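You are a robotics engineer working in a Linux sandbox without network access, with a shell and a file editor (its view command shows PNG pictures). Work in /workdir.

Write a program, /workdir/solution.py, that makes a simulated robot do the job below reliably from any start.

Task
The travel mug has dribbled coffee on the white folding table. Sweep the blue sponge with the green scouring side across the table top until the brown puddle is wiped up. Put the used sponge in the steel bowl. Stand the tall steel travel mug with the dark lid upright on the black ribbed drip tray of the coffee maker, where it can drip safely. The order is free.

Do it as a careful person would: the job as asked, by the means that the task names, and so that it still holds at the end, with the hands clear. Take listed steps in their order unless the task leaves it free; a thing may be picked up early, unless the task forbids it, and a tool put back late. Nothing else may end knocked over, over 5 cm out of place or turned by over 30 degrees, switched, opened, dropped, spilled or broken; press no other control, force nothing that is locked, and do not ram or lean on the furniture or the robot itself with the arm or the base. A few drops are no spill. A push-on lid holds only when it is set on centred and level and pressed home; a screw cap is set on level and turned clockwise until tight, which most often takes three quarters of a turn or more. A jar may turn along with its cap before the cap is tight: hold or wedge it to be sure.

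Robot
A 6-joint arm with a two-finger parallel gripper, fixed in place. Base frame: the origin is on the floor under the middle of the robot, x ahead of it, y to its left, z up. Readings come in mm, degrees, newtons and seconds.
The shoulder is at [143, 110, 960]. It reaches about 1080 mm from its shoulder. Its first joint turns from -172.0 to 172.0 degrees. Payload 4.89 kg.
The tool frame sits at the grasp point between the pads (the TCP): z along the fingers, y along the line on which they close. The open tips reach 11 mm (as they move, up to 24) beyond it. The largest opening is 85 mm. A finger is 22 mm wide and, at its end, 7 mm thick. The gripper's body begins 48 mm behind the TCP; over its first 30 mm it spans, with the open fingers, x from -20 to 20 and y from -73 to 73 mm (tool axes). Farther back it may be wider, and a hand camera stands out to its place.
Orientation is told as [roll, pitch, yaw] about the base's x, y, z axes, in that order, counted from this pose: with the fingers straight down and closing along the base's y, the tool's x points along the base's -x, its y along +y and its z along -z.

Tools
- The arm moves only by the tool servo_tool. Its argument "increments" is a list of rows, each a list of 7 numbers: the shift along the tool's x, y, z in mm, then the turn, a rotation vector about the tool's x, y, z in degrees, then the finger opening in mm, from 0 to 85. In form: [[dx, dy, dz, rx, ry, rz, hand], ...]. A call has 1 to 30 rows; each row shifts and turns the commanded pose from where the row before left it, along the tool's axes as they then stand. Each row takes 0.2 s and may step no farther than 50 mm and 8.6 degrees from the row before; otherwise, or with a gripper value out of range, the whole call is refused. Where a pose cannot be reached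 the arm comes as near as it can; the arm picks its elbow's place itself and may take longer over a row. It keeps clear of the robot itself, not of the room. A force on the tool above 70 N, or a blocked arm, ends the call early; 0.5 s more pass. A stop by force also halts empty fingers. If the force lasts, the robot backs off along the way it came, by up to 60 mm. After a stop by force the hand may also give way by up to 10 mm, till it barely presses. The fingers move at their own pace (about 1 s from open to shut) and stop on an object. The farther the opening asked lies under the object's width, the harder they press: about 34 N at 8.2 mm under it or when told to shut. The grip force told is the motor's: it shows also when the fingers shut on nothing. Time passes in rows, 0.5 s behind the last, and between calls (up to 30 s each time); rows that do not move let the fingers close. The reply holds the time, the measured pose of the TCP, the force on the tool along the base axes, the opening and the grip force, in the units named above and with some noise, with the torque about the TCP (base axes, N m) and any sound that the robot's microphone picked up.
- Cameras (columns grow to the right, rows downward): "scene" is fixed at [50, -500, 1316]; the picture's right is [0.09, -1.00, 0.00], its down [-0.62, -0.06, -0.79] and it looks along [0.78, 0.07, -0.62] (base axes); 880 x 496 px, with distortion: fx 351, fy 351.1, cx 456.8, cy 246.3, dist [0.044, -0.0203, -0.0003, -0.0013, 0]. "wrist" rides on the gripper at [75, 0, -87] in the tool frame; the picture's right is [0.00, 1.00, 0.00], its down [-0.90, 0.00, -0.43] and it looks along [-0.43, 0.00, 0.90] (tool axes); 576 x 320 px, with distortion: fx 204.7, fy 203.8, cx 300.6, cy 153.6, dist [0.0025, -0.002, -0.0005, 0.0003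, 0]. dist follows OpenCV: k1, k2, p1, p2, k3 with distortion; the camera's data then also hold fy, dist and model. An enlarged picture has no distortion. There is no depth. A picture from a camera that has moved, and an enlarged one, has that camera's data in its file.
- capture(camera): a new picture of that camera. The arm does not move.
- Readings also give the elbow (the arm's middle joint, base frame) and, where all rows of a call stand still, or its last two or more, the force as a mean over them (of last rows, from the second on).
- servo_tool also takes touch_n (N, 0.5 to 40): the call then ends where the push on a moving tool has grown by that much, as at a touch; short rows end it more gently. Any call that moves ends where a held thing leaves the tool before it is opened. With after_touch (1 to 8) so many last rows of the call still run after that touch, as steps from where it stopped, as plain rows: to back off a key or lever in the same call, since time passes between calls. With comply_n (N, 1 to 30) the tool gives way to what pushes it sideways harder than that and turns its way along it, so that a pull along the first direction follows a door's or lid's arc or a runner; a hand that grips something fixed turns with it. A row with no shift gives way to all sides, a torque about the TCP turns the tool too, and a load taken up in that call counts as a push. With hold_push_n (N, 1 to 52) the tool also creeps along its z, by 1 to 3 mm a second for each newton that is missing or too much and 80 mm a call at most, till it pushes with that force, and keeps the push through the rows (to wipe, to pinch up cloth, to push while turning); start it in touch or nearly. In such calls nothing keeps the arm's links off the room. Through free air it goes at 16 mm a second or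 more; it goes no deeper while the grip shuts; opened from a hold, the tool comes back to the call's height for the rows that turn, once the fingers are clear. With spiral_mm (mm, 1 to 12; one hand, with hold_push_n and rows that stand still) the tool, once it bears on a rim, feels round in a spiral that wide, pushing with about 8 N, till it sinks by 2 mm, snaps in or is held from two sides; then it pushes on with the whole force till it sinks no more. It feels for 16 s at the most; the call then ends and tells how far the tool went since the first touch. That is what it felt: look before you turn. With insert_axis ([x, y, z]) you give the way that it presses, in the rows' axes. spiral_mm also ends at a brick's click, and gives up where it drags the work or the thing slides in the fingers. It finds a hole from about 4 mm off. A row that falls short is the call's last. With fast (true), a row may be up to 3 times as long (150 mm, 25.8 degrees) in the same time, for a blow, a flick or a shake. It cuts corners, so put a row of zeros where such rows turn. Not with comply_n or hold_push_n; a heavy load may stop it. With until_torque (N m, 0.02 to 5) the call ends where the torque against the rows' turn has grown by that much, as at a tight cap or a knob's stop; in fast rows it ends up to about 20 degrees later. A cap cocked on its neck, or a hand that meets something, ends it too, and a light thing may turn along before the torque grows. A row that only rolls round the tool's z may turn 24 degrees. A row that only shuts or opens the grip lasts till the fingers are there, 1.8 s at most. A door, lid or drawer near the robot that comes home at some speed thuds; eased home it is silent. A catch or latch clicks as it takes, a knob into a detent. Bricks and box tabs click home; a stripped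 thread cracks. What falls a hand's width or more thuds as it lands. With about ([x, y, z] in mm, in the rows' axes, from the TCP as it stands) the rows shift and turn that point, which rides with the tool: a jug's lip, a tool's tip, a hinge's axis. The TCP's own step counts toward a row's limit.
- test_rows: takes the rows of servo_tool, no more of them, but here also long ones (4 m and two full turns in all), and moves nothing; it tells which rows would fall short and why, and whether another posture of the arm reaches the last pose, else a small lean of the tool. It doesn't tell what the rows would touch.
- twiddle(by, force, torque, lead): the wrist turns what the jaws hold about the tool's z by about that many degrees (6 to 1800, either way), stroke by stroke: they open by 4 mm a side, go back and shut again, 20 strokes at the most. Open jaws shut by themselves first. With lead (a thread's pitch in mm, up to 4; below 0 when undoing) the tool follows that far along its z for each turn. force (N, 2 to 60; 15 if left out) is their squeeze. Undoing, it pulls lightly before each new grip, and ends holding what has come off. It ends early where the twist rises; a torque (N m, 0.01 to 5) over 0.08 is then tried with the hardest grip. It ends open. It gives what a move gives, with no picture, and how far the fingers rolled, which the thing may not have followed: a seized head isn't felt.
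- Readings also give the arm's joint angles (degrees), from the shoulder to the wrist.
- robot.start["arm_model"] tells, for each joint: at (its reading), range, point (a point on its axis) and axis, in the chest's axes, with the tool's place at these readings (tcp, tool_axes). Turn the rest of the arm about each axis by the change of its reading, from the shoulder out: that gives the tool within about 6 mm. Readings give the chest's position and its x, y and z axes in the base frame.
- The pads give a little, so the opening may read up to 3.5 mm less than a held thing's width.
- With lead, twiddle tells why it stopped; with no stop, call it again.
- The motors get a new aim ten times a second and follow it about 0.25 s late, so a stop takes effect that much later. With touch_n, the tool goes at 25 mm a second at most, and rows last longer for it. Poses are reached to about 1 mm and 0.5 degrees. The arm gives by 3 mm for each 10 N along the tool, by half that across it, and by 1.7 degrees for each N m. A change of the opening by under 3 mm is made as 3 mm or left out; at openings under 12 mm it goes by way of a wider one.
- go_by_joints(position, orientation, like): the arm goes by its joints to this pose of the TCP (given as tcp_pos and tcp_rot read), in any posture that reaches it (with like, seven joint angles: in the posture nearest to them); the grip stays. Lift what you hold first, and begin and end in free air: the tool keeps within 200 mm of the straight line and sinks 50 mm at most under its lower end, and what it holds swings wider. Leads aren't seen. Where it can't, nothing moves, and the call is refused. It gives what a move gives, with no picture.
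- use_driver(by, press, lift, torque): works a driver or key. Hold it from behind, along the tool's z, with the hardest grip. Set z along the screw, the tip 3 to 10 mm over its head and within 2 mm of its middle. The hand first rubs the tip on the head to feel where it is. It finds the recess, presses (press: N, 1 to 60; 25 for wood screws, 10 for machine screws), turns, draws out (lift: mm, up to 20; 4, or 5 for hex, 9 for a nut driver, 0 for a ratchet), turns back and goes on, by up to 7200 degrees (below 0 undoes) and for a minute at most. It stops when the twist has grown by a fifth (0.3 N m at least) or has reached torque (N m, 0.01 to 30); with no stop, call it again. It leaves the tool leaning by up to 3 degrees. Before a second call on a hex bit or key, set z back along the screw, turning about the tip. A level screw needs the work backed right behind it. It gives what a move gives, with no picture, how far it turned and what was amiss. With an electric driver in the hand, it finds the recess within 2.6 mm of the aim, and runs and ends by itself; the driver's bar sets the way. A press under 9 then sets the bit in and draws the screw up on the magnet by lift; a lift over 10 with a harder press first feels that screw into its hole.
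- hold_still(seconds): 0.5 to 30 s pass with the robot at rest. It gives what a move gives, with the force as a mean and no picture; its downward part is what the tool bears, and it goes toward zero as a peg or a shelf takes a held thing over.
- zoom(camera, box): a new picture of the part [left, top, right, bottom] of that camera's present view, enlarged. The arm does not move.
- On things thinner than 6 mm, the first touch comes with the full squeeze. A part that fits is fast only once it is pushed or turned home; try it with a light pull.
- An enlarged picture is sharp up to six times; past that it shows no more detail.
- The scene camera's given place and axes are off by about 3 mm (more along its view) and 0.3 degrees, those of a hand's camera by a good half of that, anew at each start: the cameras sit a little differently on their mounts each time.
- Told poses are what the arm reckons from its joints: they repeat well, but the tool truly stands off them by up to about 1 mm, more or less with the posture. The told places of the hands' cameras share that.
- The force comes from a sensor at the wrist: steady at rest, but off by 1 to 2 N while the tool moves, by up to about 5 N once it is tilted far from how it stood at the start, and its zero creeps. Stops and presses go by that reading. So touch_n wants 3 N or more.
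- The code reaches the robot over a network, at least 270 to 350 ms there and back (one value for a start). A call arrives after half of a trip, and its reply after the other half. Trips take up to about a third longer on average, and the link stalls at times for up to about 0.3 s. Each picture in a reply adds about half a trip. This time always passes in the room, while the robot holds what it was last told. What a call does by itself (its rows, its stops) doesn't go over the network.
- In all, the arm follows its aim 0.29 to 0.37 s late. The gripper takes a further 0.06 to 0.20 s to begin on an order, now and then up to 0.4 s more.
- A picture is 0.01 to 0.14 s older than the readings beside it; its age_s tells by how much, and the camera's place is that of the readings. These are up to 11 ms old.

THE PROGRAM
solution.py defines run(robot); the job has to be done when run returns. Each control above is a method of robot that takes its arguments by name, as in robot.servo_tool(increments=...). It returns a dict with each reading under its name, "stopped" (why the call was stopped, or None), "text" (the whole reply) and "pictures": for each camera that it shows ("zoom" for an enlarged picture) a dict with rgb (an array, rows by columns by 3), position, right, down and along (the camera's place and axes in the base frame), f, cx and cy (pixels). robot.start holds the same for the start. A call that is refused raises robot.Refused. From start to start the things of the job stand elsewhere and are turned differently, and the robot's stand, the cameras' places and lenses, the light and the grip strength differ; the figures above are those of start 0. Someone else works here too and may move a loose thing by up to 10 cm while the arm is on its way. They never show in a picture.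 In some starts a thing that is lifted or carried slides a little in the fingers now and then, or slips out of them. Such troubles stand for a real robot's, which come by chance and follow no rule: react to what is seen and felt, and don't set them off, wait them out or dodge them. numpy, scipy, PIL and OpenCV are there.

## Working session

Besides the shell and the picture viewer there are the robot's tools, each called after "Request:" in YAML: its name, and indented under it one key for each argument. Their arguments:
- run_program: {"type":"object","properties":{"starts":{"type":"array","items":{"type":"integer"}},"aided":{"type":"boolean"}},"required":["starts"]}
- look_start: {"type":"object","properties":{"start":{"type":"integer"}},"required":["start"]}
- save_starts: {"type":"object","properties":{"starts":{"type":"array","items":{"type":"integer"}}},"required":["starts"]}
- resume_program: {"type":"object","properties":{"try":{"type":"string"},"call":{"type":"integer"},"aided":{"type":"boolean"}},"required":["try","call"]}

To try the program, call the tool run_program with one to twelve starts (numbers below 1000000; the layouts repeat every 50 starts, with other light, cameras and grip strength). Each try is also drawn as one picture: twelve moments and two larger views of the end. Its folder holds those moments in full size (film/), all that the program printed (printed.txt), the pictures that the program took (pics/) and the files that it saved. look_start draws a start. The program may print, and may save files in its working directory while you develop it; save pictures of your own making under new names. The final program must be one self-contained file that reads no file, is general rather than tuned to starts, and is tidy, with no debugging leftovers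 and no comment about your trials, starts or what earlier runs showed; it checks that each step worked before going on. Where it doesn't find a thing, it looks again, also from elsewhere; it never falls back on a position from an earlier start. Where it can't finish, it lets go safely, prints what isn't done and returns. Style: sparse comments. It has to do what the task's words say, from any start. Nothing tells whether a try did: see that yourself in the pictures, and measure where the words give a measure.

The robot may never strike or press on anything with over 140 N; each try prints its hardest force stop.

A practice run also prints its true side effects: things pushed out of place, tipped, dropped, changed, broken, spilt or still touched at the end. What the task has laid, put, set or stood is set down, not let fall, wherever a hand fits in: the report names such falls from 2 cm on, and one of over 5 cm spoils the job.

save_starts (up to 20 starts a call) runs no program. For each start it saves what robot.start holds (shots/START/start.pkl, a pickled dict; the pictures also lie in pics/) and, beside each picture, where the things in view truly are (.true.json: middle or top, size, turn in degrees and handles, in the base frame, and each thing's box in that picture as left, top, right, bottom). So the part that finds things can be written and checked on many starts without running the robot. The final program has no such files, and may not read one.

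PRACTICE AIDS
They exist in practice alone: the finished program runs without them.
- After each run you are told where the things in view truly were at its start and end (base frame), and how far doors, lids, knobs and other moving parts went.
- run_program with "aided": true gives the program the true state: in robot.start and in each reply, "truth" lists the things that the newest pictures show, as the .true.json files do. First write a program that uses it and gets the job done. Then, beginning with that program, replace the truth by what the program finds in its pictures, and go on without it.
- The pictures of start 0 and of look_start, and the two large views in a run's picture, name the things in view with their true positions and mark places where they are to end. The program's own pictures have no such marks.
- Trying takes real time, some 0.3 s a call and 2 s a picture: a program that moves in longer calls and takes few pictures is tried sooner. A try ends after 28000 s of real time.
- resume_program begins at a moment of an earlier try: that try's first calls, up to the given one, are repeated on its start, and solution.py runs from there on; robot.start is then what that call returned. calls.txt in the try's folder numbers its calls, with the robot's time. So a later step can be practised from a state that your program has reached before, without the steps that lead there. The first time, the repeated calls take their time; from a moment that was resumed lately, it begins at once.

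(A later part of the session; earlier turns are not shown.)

```bash
cd /workdir; cut -c1-520 runs/012*/log.txt | sed 's/array//g'
```

```text
{'stopped': None, 'time_s': 129.4, 'tcp_pos': [658.6, -558.3, 847.1], 'tcp_rot': [135.6, 89.8, -89.3], 'wrist_force': [-0.4, 1.6, -2.9], 'mean force': [-0.37, 1.63, -2.91], 'moment': [-0.28, -0.25, -0.05], 'finger_gap': 85.2, 'gripper_force': 0.1, 'joint angles': [-55.6, 47.1, 0.0, 93.4, 50.7, -79.3, -0.1], 'elbow': [242.1, -253.2, 1248.9], 'chest position': [0.2, 0.1, 959.9], 'chest axes': [[1.0, 0.0, 0.0], [0.0, 1.0, 0.0], [0.0, 0.0, 1.0]]}
{'stopped': None, 'text': 'every row is in reach', 'every row is in reach': '', 'pictures': {}}
{'stopped': None, 'text': 'every row is in reach', 'every row is in reach': '', 'pictures': {}}
{'stopped': None, 'text': 'would fall short: row 1 (row 1: joint 3 at its end (1 is at the shoulder); short by 648.0 mm and 0.0 degrees; no clear posture reaches the last pose from here)', 'would fall short': 'row 1 (row 1: joint 3 at its end (1 is at the shoulder); short by 648.0 mm and 0.0 degrees; no clear posture reaches the last pose from here)', 'pictures': {}}
132.8 [ 658.4 -558.5  815.1] [-0.8, 1.6, -2.4] [-0.23, -0.26, -0.02] 85.2 0.0 [(([-9.1,  0.6,  0. ]), 0), (([58.9,  0.8,  0.2]), 0)] None
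135.4 [ 658.2 -558.7  815.3] [-1.6, 0.5, -2.0] [-0.29, -0.28, -0.04] 79.0 21.0 [(([-9.3, -0.4, -0.7]), 0), (([58.7, -0.9,  0.2]), 0)] None
137.1 [ 658.7 -557.8  854.8] [-0.3, 1.4, -3.8] [-0.34, -0.36, -0.06] 74.7 20.2 [(([-47.8,  -0.2,   1.6]), 0), (([20.2, -0. ,  1.8]), 0)] None
138.4 [ 623.5 -539.8  854.2] [0.2, 1.1, -2.9] [-0.3, -0.29, -0.08] 74.7 20.9 [(([-47.2,  -0.3,   1.8]), 0), (([20.8, -0.2,  2. ]), 0)] None
139.7 [ 587.9 -520.8  854.3] [0.2, 0.8, -3.2] [-0.31, -0.28, -0.04] 74.7 20.8 [(([-47.3,  -0. ,   1.5]), 0), (([20.7, -0.6,  2.4]), 0)] None
141.1 [ 552.6 -502.7  854.6] [0.4, 1.4, -3.1] [-0.3, -0.31, -0.13] 74.7 20.8 [(([-47.6,  -0.2,   1.8]), 0), (([20.4, -0. ,  2. ]), 0)] None
142.4 [ 515.2 -517.1  854.1] [-0.5, 1.9, -3.4] [-0.15, -0.27, -0.04] 74.7 21.3 [(([-48.1,   0.7,   1.8]), 0), (([19.9, -0.6,  2. ]), 0)] None
143.7 [ 478.3 -532.   854.2] [0.3, 1.5, -3.2] [-0.32, -0.3, -0.12] 74.7 20.8 [(([-48.2,   0.8,   1.8]), 0), (([19.8, -0.4,  2. ]), 0)] None
145.0 [ 440.8 -547.2  854.1] [0.2, 1.5, -3.2] [-0.32, -0.29, -0.12] 74.7 20.5 [(([-48.1,   0.3,   2. ]), 0), (([19.9, -0.2,  2.9]), 0)] None
146.3 [ 403.5 -562.1  854.1] [0.0, 1.1, -3.7] [-0.34, -0.36, -0.05] 74.7 20.8 [(([-48.1,   0.2,   2.3]), 0), (([19.9, -0.4,  1.7]), 0)] None
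147.7 [ 366.2 -576.6  854.3] [-0.3, 1.2, -2.5] [-0.25, -0.22, -0.03] 74.7 20.5 [(([-48.3,   0.3,   1.4]), 0), (([19.7, -0.2,  2.3]), 0)] None
149.0 [ 329.  -592.1  853.9] [-0.2, 1.5, -3.0] [-0.29, -0.28, -0.07] 74.7 20.9 [(([-47.9,   0.5,   1.9]), 0), (([20.1, -0.7,  2.1]), 0)] None
150.3 [ 329.2 -591.7  890. ] [-0.5, 1.3, -6.5] [-0.39, -0.4, -0.03] 74.7 20.6 [(([-48. ,   0.9,   2.1]), 0), (([20. , -0.3,  2.2]), 0)] None
151.6 [ 329.  -591.7  924.8] [-0.3, 2.1, -5.8] [-0.33, -0.33, -0.13] 74.7 20.6 [(([-47.8,   0.8,   2.2]), 0), (([20.2, -0.4,  2.4]), 0)] None
152.9 [ 328.7 -591.9  959.6] [-0.4, 1.2, -6.2] [-0.38, -0.34, -0.03] 74.7 21.1 [(([-47.6,  -0.3,   1.6]), 0), (([20.4, -0.1,  1.7]), 0)] None
154.6 [ 384.2 -535.2  959.9] [-0.9, 1.3, -5.6] [-0.33, -0.31, 0.01] 74.7 20.6 [(([-47.9,   0.6,   1.7]), 0), (([20.1,  0.1,  2.6]), 0)] None
156.5 [ 328.6 -591.6  959.7] [-0.4, 1.4, -5.6] [-0.28, -0.27, -0.07] 74.7 20.5 [(([-47.7,  -0.1,   1.9]), 0), (([20.3,  0.1,  2. ]), 0)] None
158.2 [ 384.4 -534.9  959.4] [-0.1, 0.8, -5.2] [-0.27, -0.27, 0.0] 74.7 20.8 [(([-47.4,   0.2,   2.5]), 0), (([20.6, -0.3,  2. ]), 0)] None
159.9 [ 328.5 -591.6  959.7] [-0.1, 1.0, -5.3] [-0.25, -0.25, -0.06] 74.7 20.6 [(([-47.7,  -0.2,   1.9]), 0), (([20.3, -0. ,  2.1]), 0)] None
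161.6 [ 384.7 -534.9  959.6] [-0.8, 0.9, -5.6] [-0.31, -0.28, 0.05] 74.7 21.3 [(([-47.6,   0.5,   2.3]), 0), (([20.4, -0.1,  1.7]), 0)] None
163.3 [ 328.9 -590.9  959.5] [0.0, 1.8, -5.8] [-0.28, -0.32, -0.12] 74.7 20.6 [(([-47.5,   0.6,   2.1]), 0), (([20.5,  0.1,  1.6]), 0)] None
```

```bash
cd /workdir; ls; wc -l src/*; cat src/a_view.py src/b_find.py
```

```text
__pycache__
dev
pics
runs
shots
solution.py
src
start0
  177 src/a_view.py
  194 src/b_find.py
  131 src/c_hand.py
  380 src/d_job.py
  882 total
"""Wipes up the coffee, puts the sponge in the bowl and stands the mug on the drip tray."""
from collections import namedtuple
from itertools import combinations, product

import cv2
import numpy as np
from scipy.optimize import minimize
from scipy.spatial.transform import Rotation

UP = np.array([0.0, 0.0, 1.0])
OPEN = 85.0
REACH = 1100
DOWN = np.diag([-1.0, 1.0, -1.0])

# Shapes of the things, in mm.
SPONGE_POSES = ((90, 60, 32), (90, 32, 60), (60, 32, 90))
BOWL_RADIUS, BOWL_HEIGHT = 83, 81
MUG_HEIGHT, LID_BASE, LID_RADIUS = 162, 131, 38
MUG_FLANK = ((41.5, 50), (41.5, 70), (39, 88), (37, 103), (35, 118), (38, 137), (38, 146), (38, 155))
TRAY_HEIGHT, RIB_PITCH, RIB_LENGTH, RIBS = 100, 10.1, 116, 10
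# The coffee maker on its drawer stand: boxes from the tray's middle (ahead, left) and the table (up).
MACHINE = np.array([[(-100, -232, 0), (240, 112, 80)], [(-125, -115, 0), (-100, 5, 62)],
                    [(-60, -86, 0), (60, 86, 100)], [(58, -200, 0), (240, 90, 430)],
                    [(-62, -75, 295), (58, 75, 430)], [(-95, -75, 390), (58, 75, 430)]])

Sponge = namedtuple("Sponge", "foot heading size")
Tray = namedtuple("Tray", "centre heading")


# ---------------------------------------------------------------- geometry

def unit(v):
    return v / np.linalg.norm(v, axis=-1, keepdims=True)


def wrap(angle):
    return (angle + 180) % 360 - 180


def toward(heading):
    h = np.radians(heading)
    return np.stack([np.cos(h), np.sin(h), 0 * h], -1)


def bearing(v):
    return np.degrees(np.arctan2(v[..., 1], v[..., 0]))


def at_height(point, z):
    return np.array([point[0], point[1], z], float)


def apart(a, b):
    return float(np.linalg.norm((a - b)[:2]))


def square(middle, span, step):
    """A level grid of points around middle."""
    steps = np.arange(-span, span + step / 2, step)
    return middle + np.dstack([*np.meshgrid(steps, steps), np.zeros((len(steps), len(steps)))])


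def box_distance(beyond):
    """Distance to a box, from how far each point lies beyond its faces."""
    return np.linalg.norm(beyond.clip(0), axis=1) + beyond.max(1).clip(None, 0)


def aim(heading, dip, camera_ahead=False):
    """Tool axes for fingers that point along heading, dip degrees below the level."""
    c, s = np.cos(np.radians(dip)), np.sin(np.radians(dip))
    z = c * toward(heading) - s * UP
    x = (s * toward(heading) + c * UP) * (1 if camera_ahead else -1)
    return np.column_stack([x, np.cross(z, x), z])


def climb(score, start, step):
    """The nearby maximum of score and its value."""
    start = np.asarray(start, float)
    for scale in (1, -0.4):
        simplex = np.vstack([start, start + scale * np.diag(step)])
        best = minimize(lambda x: -score(x), start, method="Nelder-Mead",
                        options={"initial_simplex": simplex, "xatol": 0.05, "fatol": 1e-4})
        start = best.x
    return start, -best.fun


def hand_spheres(gap):
    """Spheres (x, y, z, radius in the tool frame) that cover the hand and its camera."""
    half, tip = gap / 2, np.interp(gap, (0, 50, 85), (24, 21, 11))
    finger = [(0, half + 4, tip - 7, 12), (0, half + 5, tip - 21, 13), (0, half + 7, tip - 35, 15),
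              (0, half + 2, tip - 52, 18), (0, half + 17, tip - 62, 19), (0, 0.5 * half + 30, -75, 22)]
    body = [(0, 0, -92, 40), (0, 0, -130, 42), (0, 0, -170, 44), (0, 0, -205, 46), (0, 0, -242, 55),
            (0, 0, -285, 50), (78, 0, -102, 30)]
    return np.array(finger + [(x, -y, z, r) for x, y, z, r in finger] + body)


# ---------------------------------------------------------------- pictures

def sample(image, uv):
    uv = np.clip(uv, -99, 9999).astype(np.float32)
    grid = uv.reshape(-1, uv.shape[-2], 2)
    values = cv2.remap(image, grid, None, cv2.INTER_CUBIC)
    return values.reshape(uv.shape[:-1] + image.shape[2:])


def camera_pose(picture):
    return np.array(picture["position"], float), np.array([picture[k] for k in ("right", "down", "along")], float)


class View:
    """A picture of the wrist camera, without distortion and with the hand masked out."""

    def __init__(self, picture, tcp, tool, gap, shift, balance):
        self.tcp, self.tool, self.gap = tcp, tool, gap
        self.told, self.axes = camera_pose(picture)
        self.focal = np.array([picture["f"], picture.get("fy", picture["f"])])
        self.middle = np.array([picture["cx"], picture["cy"]])
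        self.shift_by(shift)
        rgb = np.asarray(picture["rgb"], np.float32)
        if picture.get("dist") is not None:
            lens = np.diag([*self.focal, 1.0])
            lens[:2, 2] = self.middle
            maps = cv2.initUndistortRectifyMap(lens, np.array(picture["dist"], float), None, lens,
                                               rgb.shape[1::-1], cv2.CV_32FC1)
            rgb = cv2.remap(rgb, *maps, cv2.INTER_CUBIC, borderMode=cv2.BORDER_REPLICATE)
        if balance is None:
            low = rgb.min(2)
            white = np.median(rgb[low >= np.percentile(low, 70)], 0)
            balance = white.mean() / white
        self.balance = balance
        self.rgb = cv2.GaussianBlur(rgb * balance, (0, 0), 0.7)
        dx, dy = (cv2.Sobel(self.rgb, -1, *d, scale=1 / 8) for d in ((1, 0), (0, 1)))
        tensor = np.dstack([(dx * dx).mean(2), (dx * dy).mean(2), (dy * dy).mean(2)])
        ridge = cv2.blur(cv2.dilate(np.sqrt(tensor[..., 0] + tensor[..., 2]), np.ones((7, 7))), (3, 3))
        self.sharp = tensor / (ridge[..., None] + 2) ** 2
        self.wide = cv2.GaussianBlur(self.sharp, (0, 0), 2)
        red, green, blue = np.moveaxis(self.rgb + 2, 2, 0)
        self.grey = self.rgb.mean(2)
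        self.chroma = np.ptp(self.rgb, axis=2) / (self.rgb.max(2) + 15)
        self.green = (green > 1.4 * red) & (green > 1.2 * blue)
        self.spongy = np.clip((np.maximum(green, blue) - red) / (0.75 * red.clip(30, 50)), 0, 1)
        self.brown = (red > 1.12 * green) & (green > 1.2 * blue)
        self.white = (self.chroma < 0.16) & (self.grey > 0.5 * np.percentile(self.grey, 85))
        self.free = np.zeros(self.grey.shape, np.float32)
        self.free[2:-2, 2:-2] = 1
        for *centre, radius in hand_spheres(gap)[:13]:
            ball = centre + 1.2 * radius * unit(np.mgrid[-2:3, -2:3, -2:3].reshape(3, -1).T + 0.01)
            outline = cv2.convexHull(self.project(tcp + ball @ tool.T).clip(-4000, 4000).astype(np.int32))
            cv2.fillConvexPoly(self.free, outline, 0)
        self.clear = self.free * (1 - cv2.dilate(np.uint8(self.green), np.ones((9, 9))))

    def shift_by(self, shift):
        self.shift, self.eye = shift, self.told + self.tool @ shift

    def project(self, points):
        q = (points - self.eye) @ self.axes.T
        return q[..., :2] / np.maximum(q[..., 2:], 1e-3) * self.focal + self.middle

    def rays(self, uv):
        xy = (np.asarray(uv, float) - self.middle) / self.focal
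        return unit(xy @ self.axes[:2] + self.axes[2])

    def cast(self, uv, z):
        rays = self.rays(uv)
        return self.eye + rays * (z - self.eye[2]) / np.minimum(rays[..., 2:], -1e-3)

    def read(self, image, points):
        return sample(np.asarray(image, np.float32), self.project(points))

    def edges(self, points, along, wide=False):
        """From -1 to 1: how well the picture shows edges at these points that run this way."""
        uv = self.project(points)
        tx, ty = np.moveaxis(unit(self.project(points + along) - uv + 1e-9), -1, 0)
        xx, xy, yy = np.moveaxis(sample(self.wide if wide else self.sharp, uv), -1, 0)
        across = np.sqrt(np.maximum(xx * ty * ty - 2 * xy * tx * ty + yy * tx * tx, 0))
        with_it = np.sqrt(np.maximum(xx * tx * tx + 2 * xy * tx * ty + yy * ty * ty, 0))
        return across - with_it


# ---------------------------------------------------------------- finding things

def camera_shift(views):
    """How far the camera sits off its told place, judged by the open fingertips."""
    lines = [((11, 44, 11), (11, 48, 11)), ((8, 42.6, 11), (-4, 42.6, 11)), ((11, 49.4, 9), (11, 49.4, 1)),
             ((-10.2, 42.6, 2), (-10.2, 42.6, -22)), ((11, 46.5, -25.8), (11, 48.5, -25.8))]
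    ends = np.array(lines + [[(x, -y, z) for x, y, z in line] for line in lines])
    points = np.linspace(ends[:, 0], ends[:, 1], 6)
    along = unit(ends[:, 1] - ends[:, 0])

    def score(shift):
        fits = [v.edges(v.tcp + (points - shift + v.shift) @ v.tool.T, along @ v.tool.T).mean() for v in views]
        return np.mean(fits) - 0.001 * shift @ shift

    grid = 1.3 * np.mgrid[-3:4, -3:4, -3:4].reshape(3, -1).T
    shift, fit = climb(score, max(grid, key=score), [0.5] * 3)
    return shift if fit > 0.25 else np.zeros(3)


def patches(view, mask, least):
    """Each patch of the mask: its pixels, the share of white around it, and whether all of it shows."""
    count, labels, stats, _ = cv2.connectedComponentsWithStats(np.uint8(mask * view.free > 0))
    for i in 1 + np.flatnonzero(stats[1:, cv2.CC_STAT_AREA] >= least):
        patch = np.uint8(labels == i)
        close, inner, outer = (cv2.dilate(patch, np.ones((k, k))) > 0 for k in (3, 9, 15))
        ring = outer & ~inner & (view.free > 0)
        if ring.any():
            yield np.argwhere(patch)[:, ::-1], view.white[ring].mean(), view.free[close].all()


def footprint(view, pixels, z):
    """Middle and area of what these pixels cover at height z."""
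    points = view.cast(pixels, z)
    areas = ((points - view.eye) @ view.axes[2]) ** 3 / (view.eye[2] - z) / view.focal.prod()
    return areas @ points / areas.sum(), areas.sum()


def find_puddle(views):
    """Points of the puddle. Two views of it give their height, which is the table's."""
    seen = [(view, pixels) for view in views for pixels, white, whole in patches(view, view.brown, 40)
            if white > 0.6 and whole]
    best, best_score = None, 0
    for (a, in_a), (b, in_b) in combinations(seen, 2):
        baseline = np.linalg.norm(a.eye - b.eye)
        if baseline < 100:
            continue
        low, high = ((footprint(a, in_a, z)[0] - footprint(b, in_b, z)[0])[:2] for z in (0, 500))
        z = 500 * low @ (low - high) / np.sum((low - high) ** 2)
        (at_a, area_a), (at_b, area_b) = footprint(a, in_a, z), footprint(b, in_b, z)
        agree = 450 < z < 950 and apart(at_a, at_b) < 8 and 0.7 < area_a / area_b < 1.4
        if agree and np.hypot(*at_a[:2]) < REACH and area_a * baseline > best_score:
            best, best_score = np.vstack([a.cast(in_a, z), b.cast(in_b, z)]), area_a * baseline
    return best


def find_stains(view, puddle):
    """Points of brown on the table where the puddle was."""
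    stains = [np.zeros((0, 3))]
    for pixels, white, _ in patches(view, view.brown, 3):
        points = view.cast(pixels, puddle[0, 2])
        if white > 0.4 and np.linalg.norm(puddle - points.mean(0), axis=1).min() < 45:
            stains.append(points)
    return np.vstack(stains)


def sponge_corners(foot, heading, size):
    signs = np.mgrid[-1:2:2, -1:2:2, -1:2:2].reshape(3, -1).T
    size = np.array(size)
    rounded = np.vstack([signs * (size / 2 - 5 * (size == side)) for side in SPONGE_POSES[0][:2]])
    return foot + size[2] / 2 * UP + rounded @ np.array([toward(heading), toward(heading + 90), UP])


def find_sponge(view, table):
    """The sponge, if all of it shows on the table."""
    best, best_fit = None, 0.72
    for pixels, white, whole in patches(view, view.spongy > 0.8, 80):
        middle, sides, turn = cv2.minAreaRect(view.cast(pixels, table + 25)[:, :2].astype(np.float32))
        if not whole or white < 0.15 or min(sides) < 25 or max(sides) > 200 or np.hypot(*middle) > REACH:
            continue
        patch = np.zeros(view.grey.shape, np.uint8)
        patch[pixels[:, 1], pixels[:, 0]] = 1
        share = view.spongy * cv2.dilate(patch, np.ones((7, 7)))
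        running = np.cumsum(2 * share - 1, 1, dtype=np.float32) / share.sum()

        def overlap(pose, size):
            corners = view.project(sponge_corners(at_height(pose, table), pose[2], size))
            hull = cv2.convexHull(corners.astype(np.float32))[:, 0].clip(2, np.array(patch.shape[::-1]) - 3)
            edge = np.linspace(hull, np.roll(hull, -1, 0), 17)
            return np.sum(sample(running, (edge[1:] + edge[:-1]) / 2 - (0.5, 0)) * np.diff(edge[..., 1], axis=0))

        for size, doubt in zip(SPONGE_POSES, (0, 0.04, 0.04)):
            for heading in (turn, turn + 90):
                pose, fit = climb(lambda p: overlap(p, size), (*middle, heading), (8, 8, 15))
                if fit - doubt > best_fit:
                    best, best_fit = Sponge(at_height(pose, table), pose[2], size), fit - doubt
    return best


def bowl_outline(view, feet):
    """Points of the rim, its way there, and how much colour speaks against bare steel."""
    angles = np.arange(0, 360, 9.0)
    rim = feet + BOWL_RADIUS * toward(angles) + BOWL_HEIGHT * UP
    inside = feet + 0.85 * BOWL_RADIUS * toward(angles[::4]) + BOWL_HEIGHT * UP
    coloured = np.clip(4 * view.read(view.chroma, inside) - 1, 0, 1) * view.read(view.clear, inside)
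    return rim, toward(angles + 90), coloured.mean(-1)


def mug_outline(view, feet):
    """Points of the lid's edges and the flanks, their way, and how light the lid would be."""
    to_eye = view.eye - feet
    front = bearing(to_eye)
    flank = np.degrees(np.arccos(np.clip(LID_RADIUS / np.linalg.norm(to_eye[..., :2], axis=-1), 0, 1)))
    points, along = [], []
    for z, angles in ((MUG_HEIGHT, np.arange(0, 360, 18.0)), (LID_BASE, np.arange(-60, 61, 15.0))):
        points.append(feet + LID_RADIUS * toward(front + angles) + z * UP)
        along.append(toward(front + angles + 90))
    radius, z = np.array(MUG_FLANK).T[..., None]
    for side in (front - flank, front + flank):
        points.append(feet + radius * toward(side) + z * UP)
        along.append(np.broadcast_to(UP, points[-1].shape))
    band = feet + LID_RADIUS * toward(front + np.array([-35, 0, 35])) + (LID_BASE + 14) * UP
    light = np.clip(view.read(view.grey, band) / 50 - 1.7, 0, 1).mean(-1)
    return np.concatenate(points, -2), np.concatenate(along, -2), light


def outline_fit(views, outline, feet, wide=False):
    """How well the views show the outline of a thing that stands at each of these feet."""
    total, seen = 0, 0.3
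    for view in views:
        points, along, misfit = outline(view, np.reshape(feet, (-1, 1, 3)))
        clear = view.read(view.clear, points).clip(0, 1)
        total += ((view.edges(points, along, wide) - 0.5 * misfit[:, None]) * clear).mean(-1)
        seen += clear.mean(-1)
    return total / seen


def find_standing(views, outline, around, span, least):
    """The foot of the thing with this outline within span of around, if it fits at least so well."""
    distance = min(np.linalg.norm(view.eye - around - 100 * UP) for view in views)
    grid = square(around, span, np.clip(distance / 50, 2, 7))
    fits = np.array([outline_fit(views, outline, row, True) for row in grid], np.float32)
    peaks = np.argwhere(fits == cv2.dilate(fits, np.ones((5, 5))))
    best = None
    for peak in sorted(map(tuple, peaks), key=lambda p: -fits[p])[:4]:
        foot = grid[peak]
        for wide in (True, False):
            foot, fit = climb(lambda f: outline_fit(views, outline, f, wide)[0] - 4e-4 * (f[2] - around[2]) ** 2,
                              foot, (3, 3, 3))
        if fit > least and np.abs(foot - around).max() < span + 10:
            best, least = foot, fit
    return best


def rib_fit(view, centre, heading):
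    """How well the view shows the tray's ribs, and no more ribs beyond them."""
    rows = (np.arange(-1, RIBS + 1) - (RIBS - 1) / 2) * RIB_PITCH
    columns = np.array([-1.2, -1.06, *np.linspace(-0.94, 0.94, 9), 1.06, 1.2]) * RIB_LENGTH / 2
    ahead = toward(heading)
    points = centre + rows[:, None, None] * ahead + columns[:, None] * toward(heading + 90)
    on_ribs = np.zeros(points.shape[:2], bool)
    on_ribs[1:-1, 2:-2] = True
    rib, before, behind = (np.log(view.read(view.grey, points + k * RIB_PITCH * ahead).clip(0) + 10)
                           for k in (0, -0.5, 0.5))
    contrast = np.minimum(rib - before, rib - behind)
    contrast = np.tanh(contrast / (np.abs(contrast[on_ribs]).mean() + 0.02)) * view.read(view.clear, points)
    return (contrast[on_ribs].sum() - 0.5 * contrast[~on_ribs].clip(0).sum()) / on_ribs.sum()


def find_tray(view, table):
    """The drip tray, by its ribs."""
    z = table + TRAY_HEIGHT
    grid = square(view.cast(np.array(view.grey.shape[::-1]) / 2, z), 400, 2)
    grey = view.read(view.grey, grid).clip(0)
    level = np.log(grey + 10)
    usable = cv2.erode(view.read(view.clear, grid), np.ones((7, 7))) * (cv2.blur(grey, (9, 9)) < 130)
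    ripple = np.tanh(8 * (level - cv2.GaussianBlur(level, (0, 0), 2))) * usable
    peaks = []
    for heading in range(0, 180, 10):
        phase = 2 * np.pi / RIB_PITCH * grid @ toward(heading)
        power = np.hypot(*(cv2.blur(ripple * wave(phase), (15, 15)) for wave in (np.cos, np.sin)))
        power = cv2.GaussianBlur(power, (0, 0), 14)
        peaks.append((power.max(), heading, grid.reshape(-1, 3)[power.argmax()]))
    _, heading, centre = max(peaks)
    heading += 180 * (toward(heading) @ centre < 0)

    def score(x):
        return rib_fit(view, np.array(x[:3]), x[3]) - 2e-4 * (x[2] - z) ** 2

    trials = [(*centre + a * toward(heading) + b * toward(heading + 90), heading + turn)
              for a in range(-22, 23, 2) for b in range(-21, 22, 7) for turn in range(-6, 7, 3)]
    best, fit = climb(score, max(trials, key=score), (2, 2, 2, 1))
    return Tray(best[:3], wrap(best[3])) if fit > 0.45 else None
```

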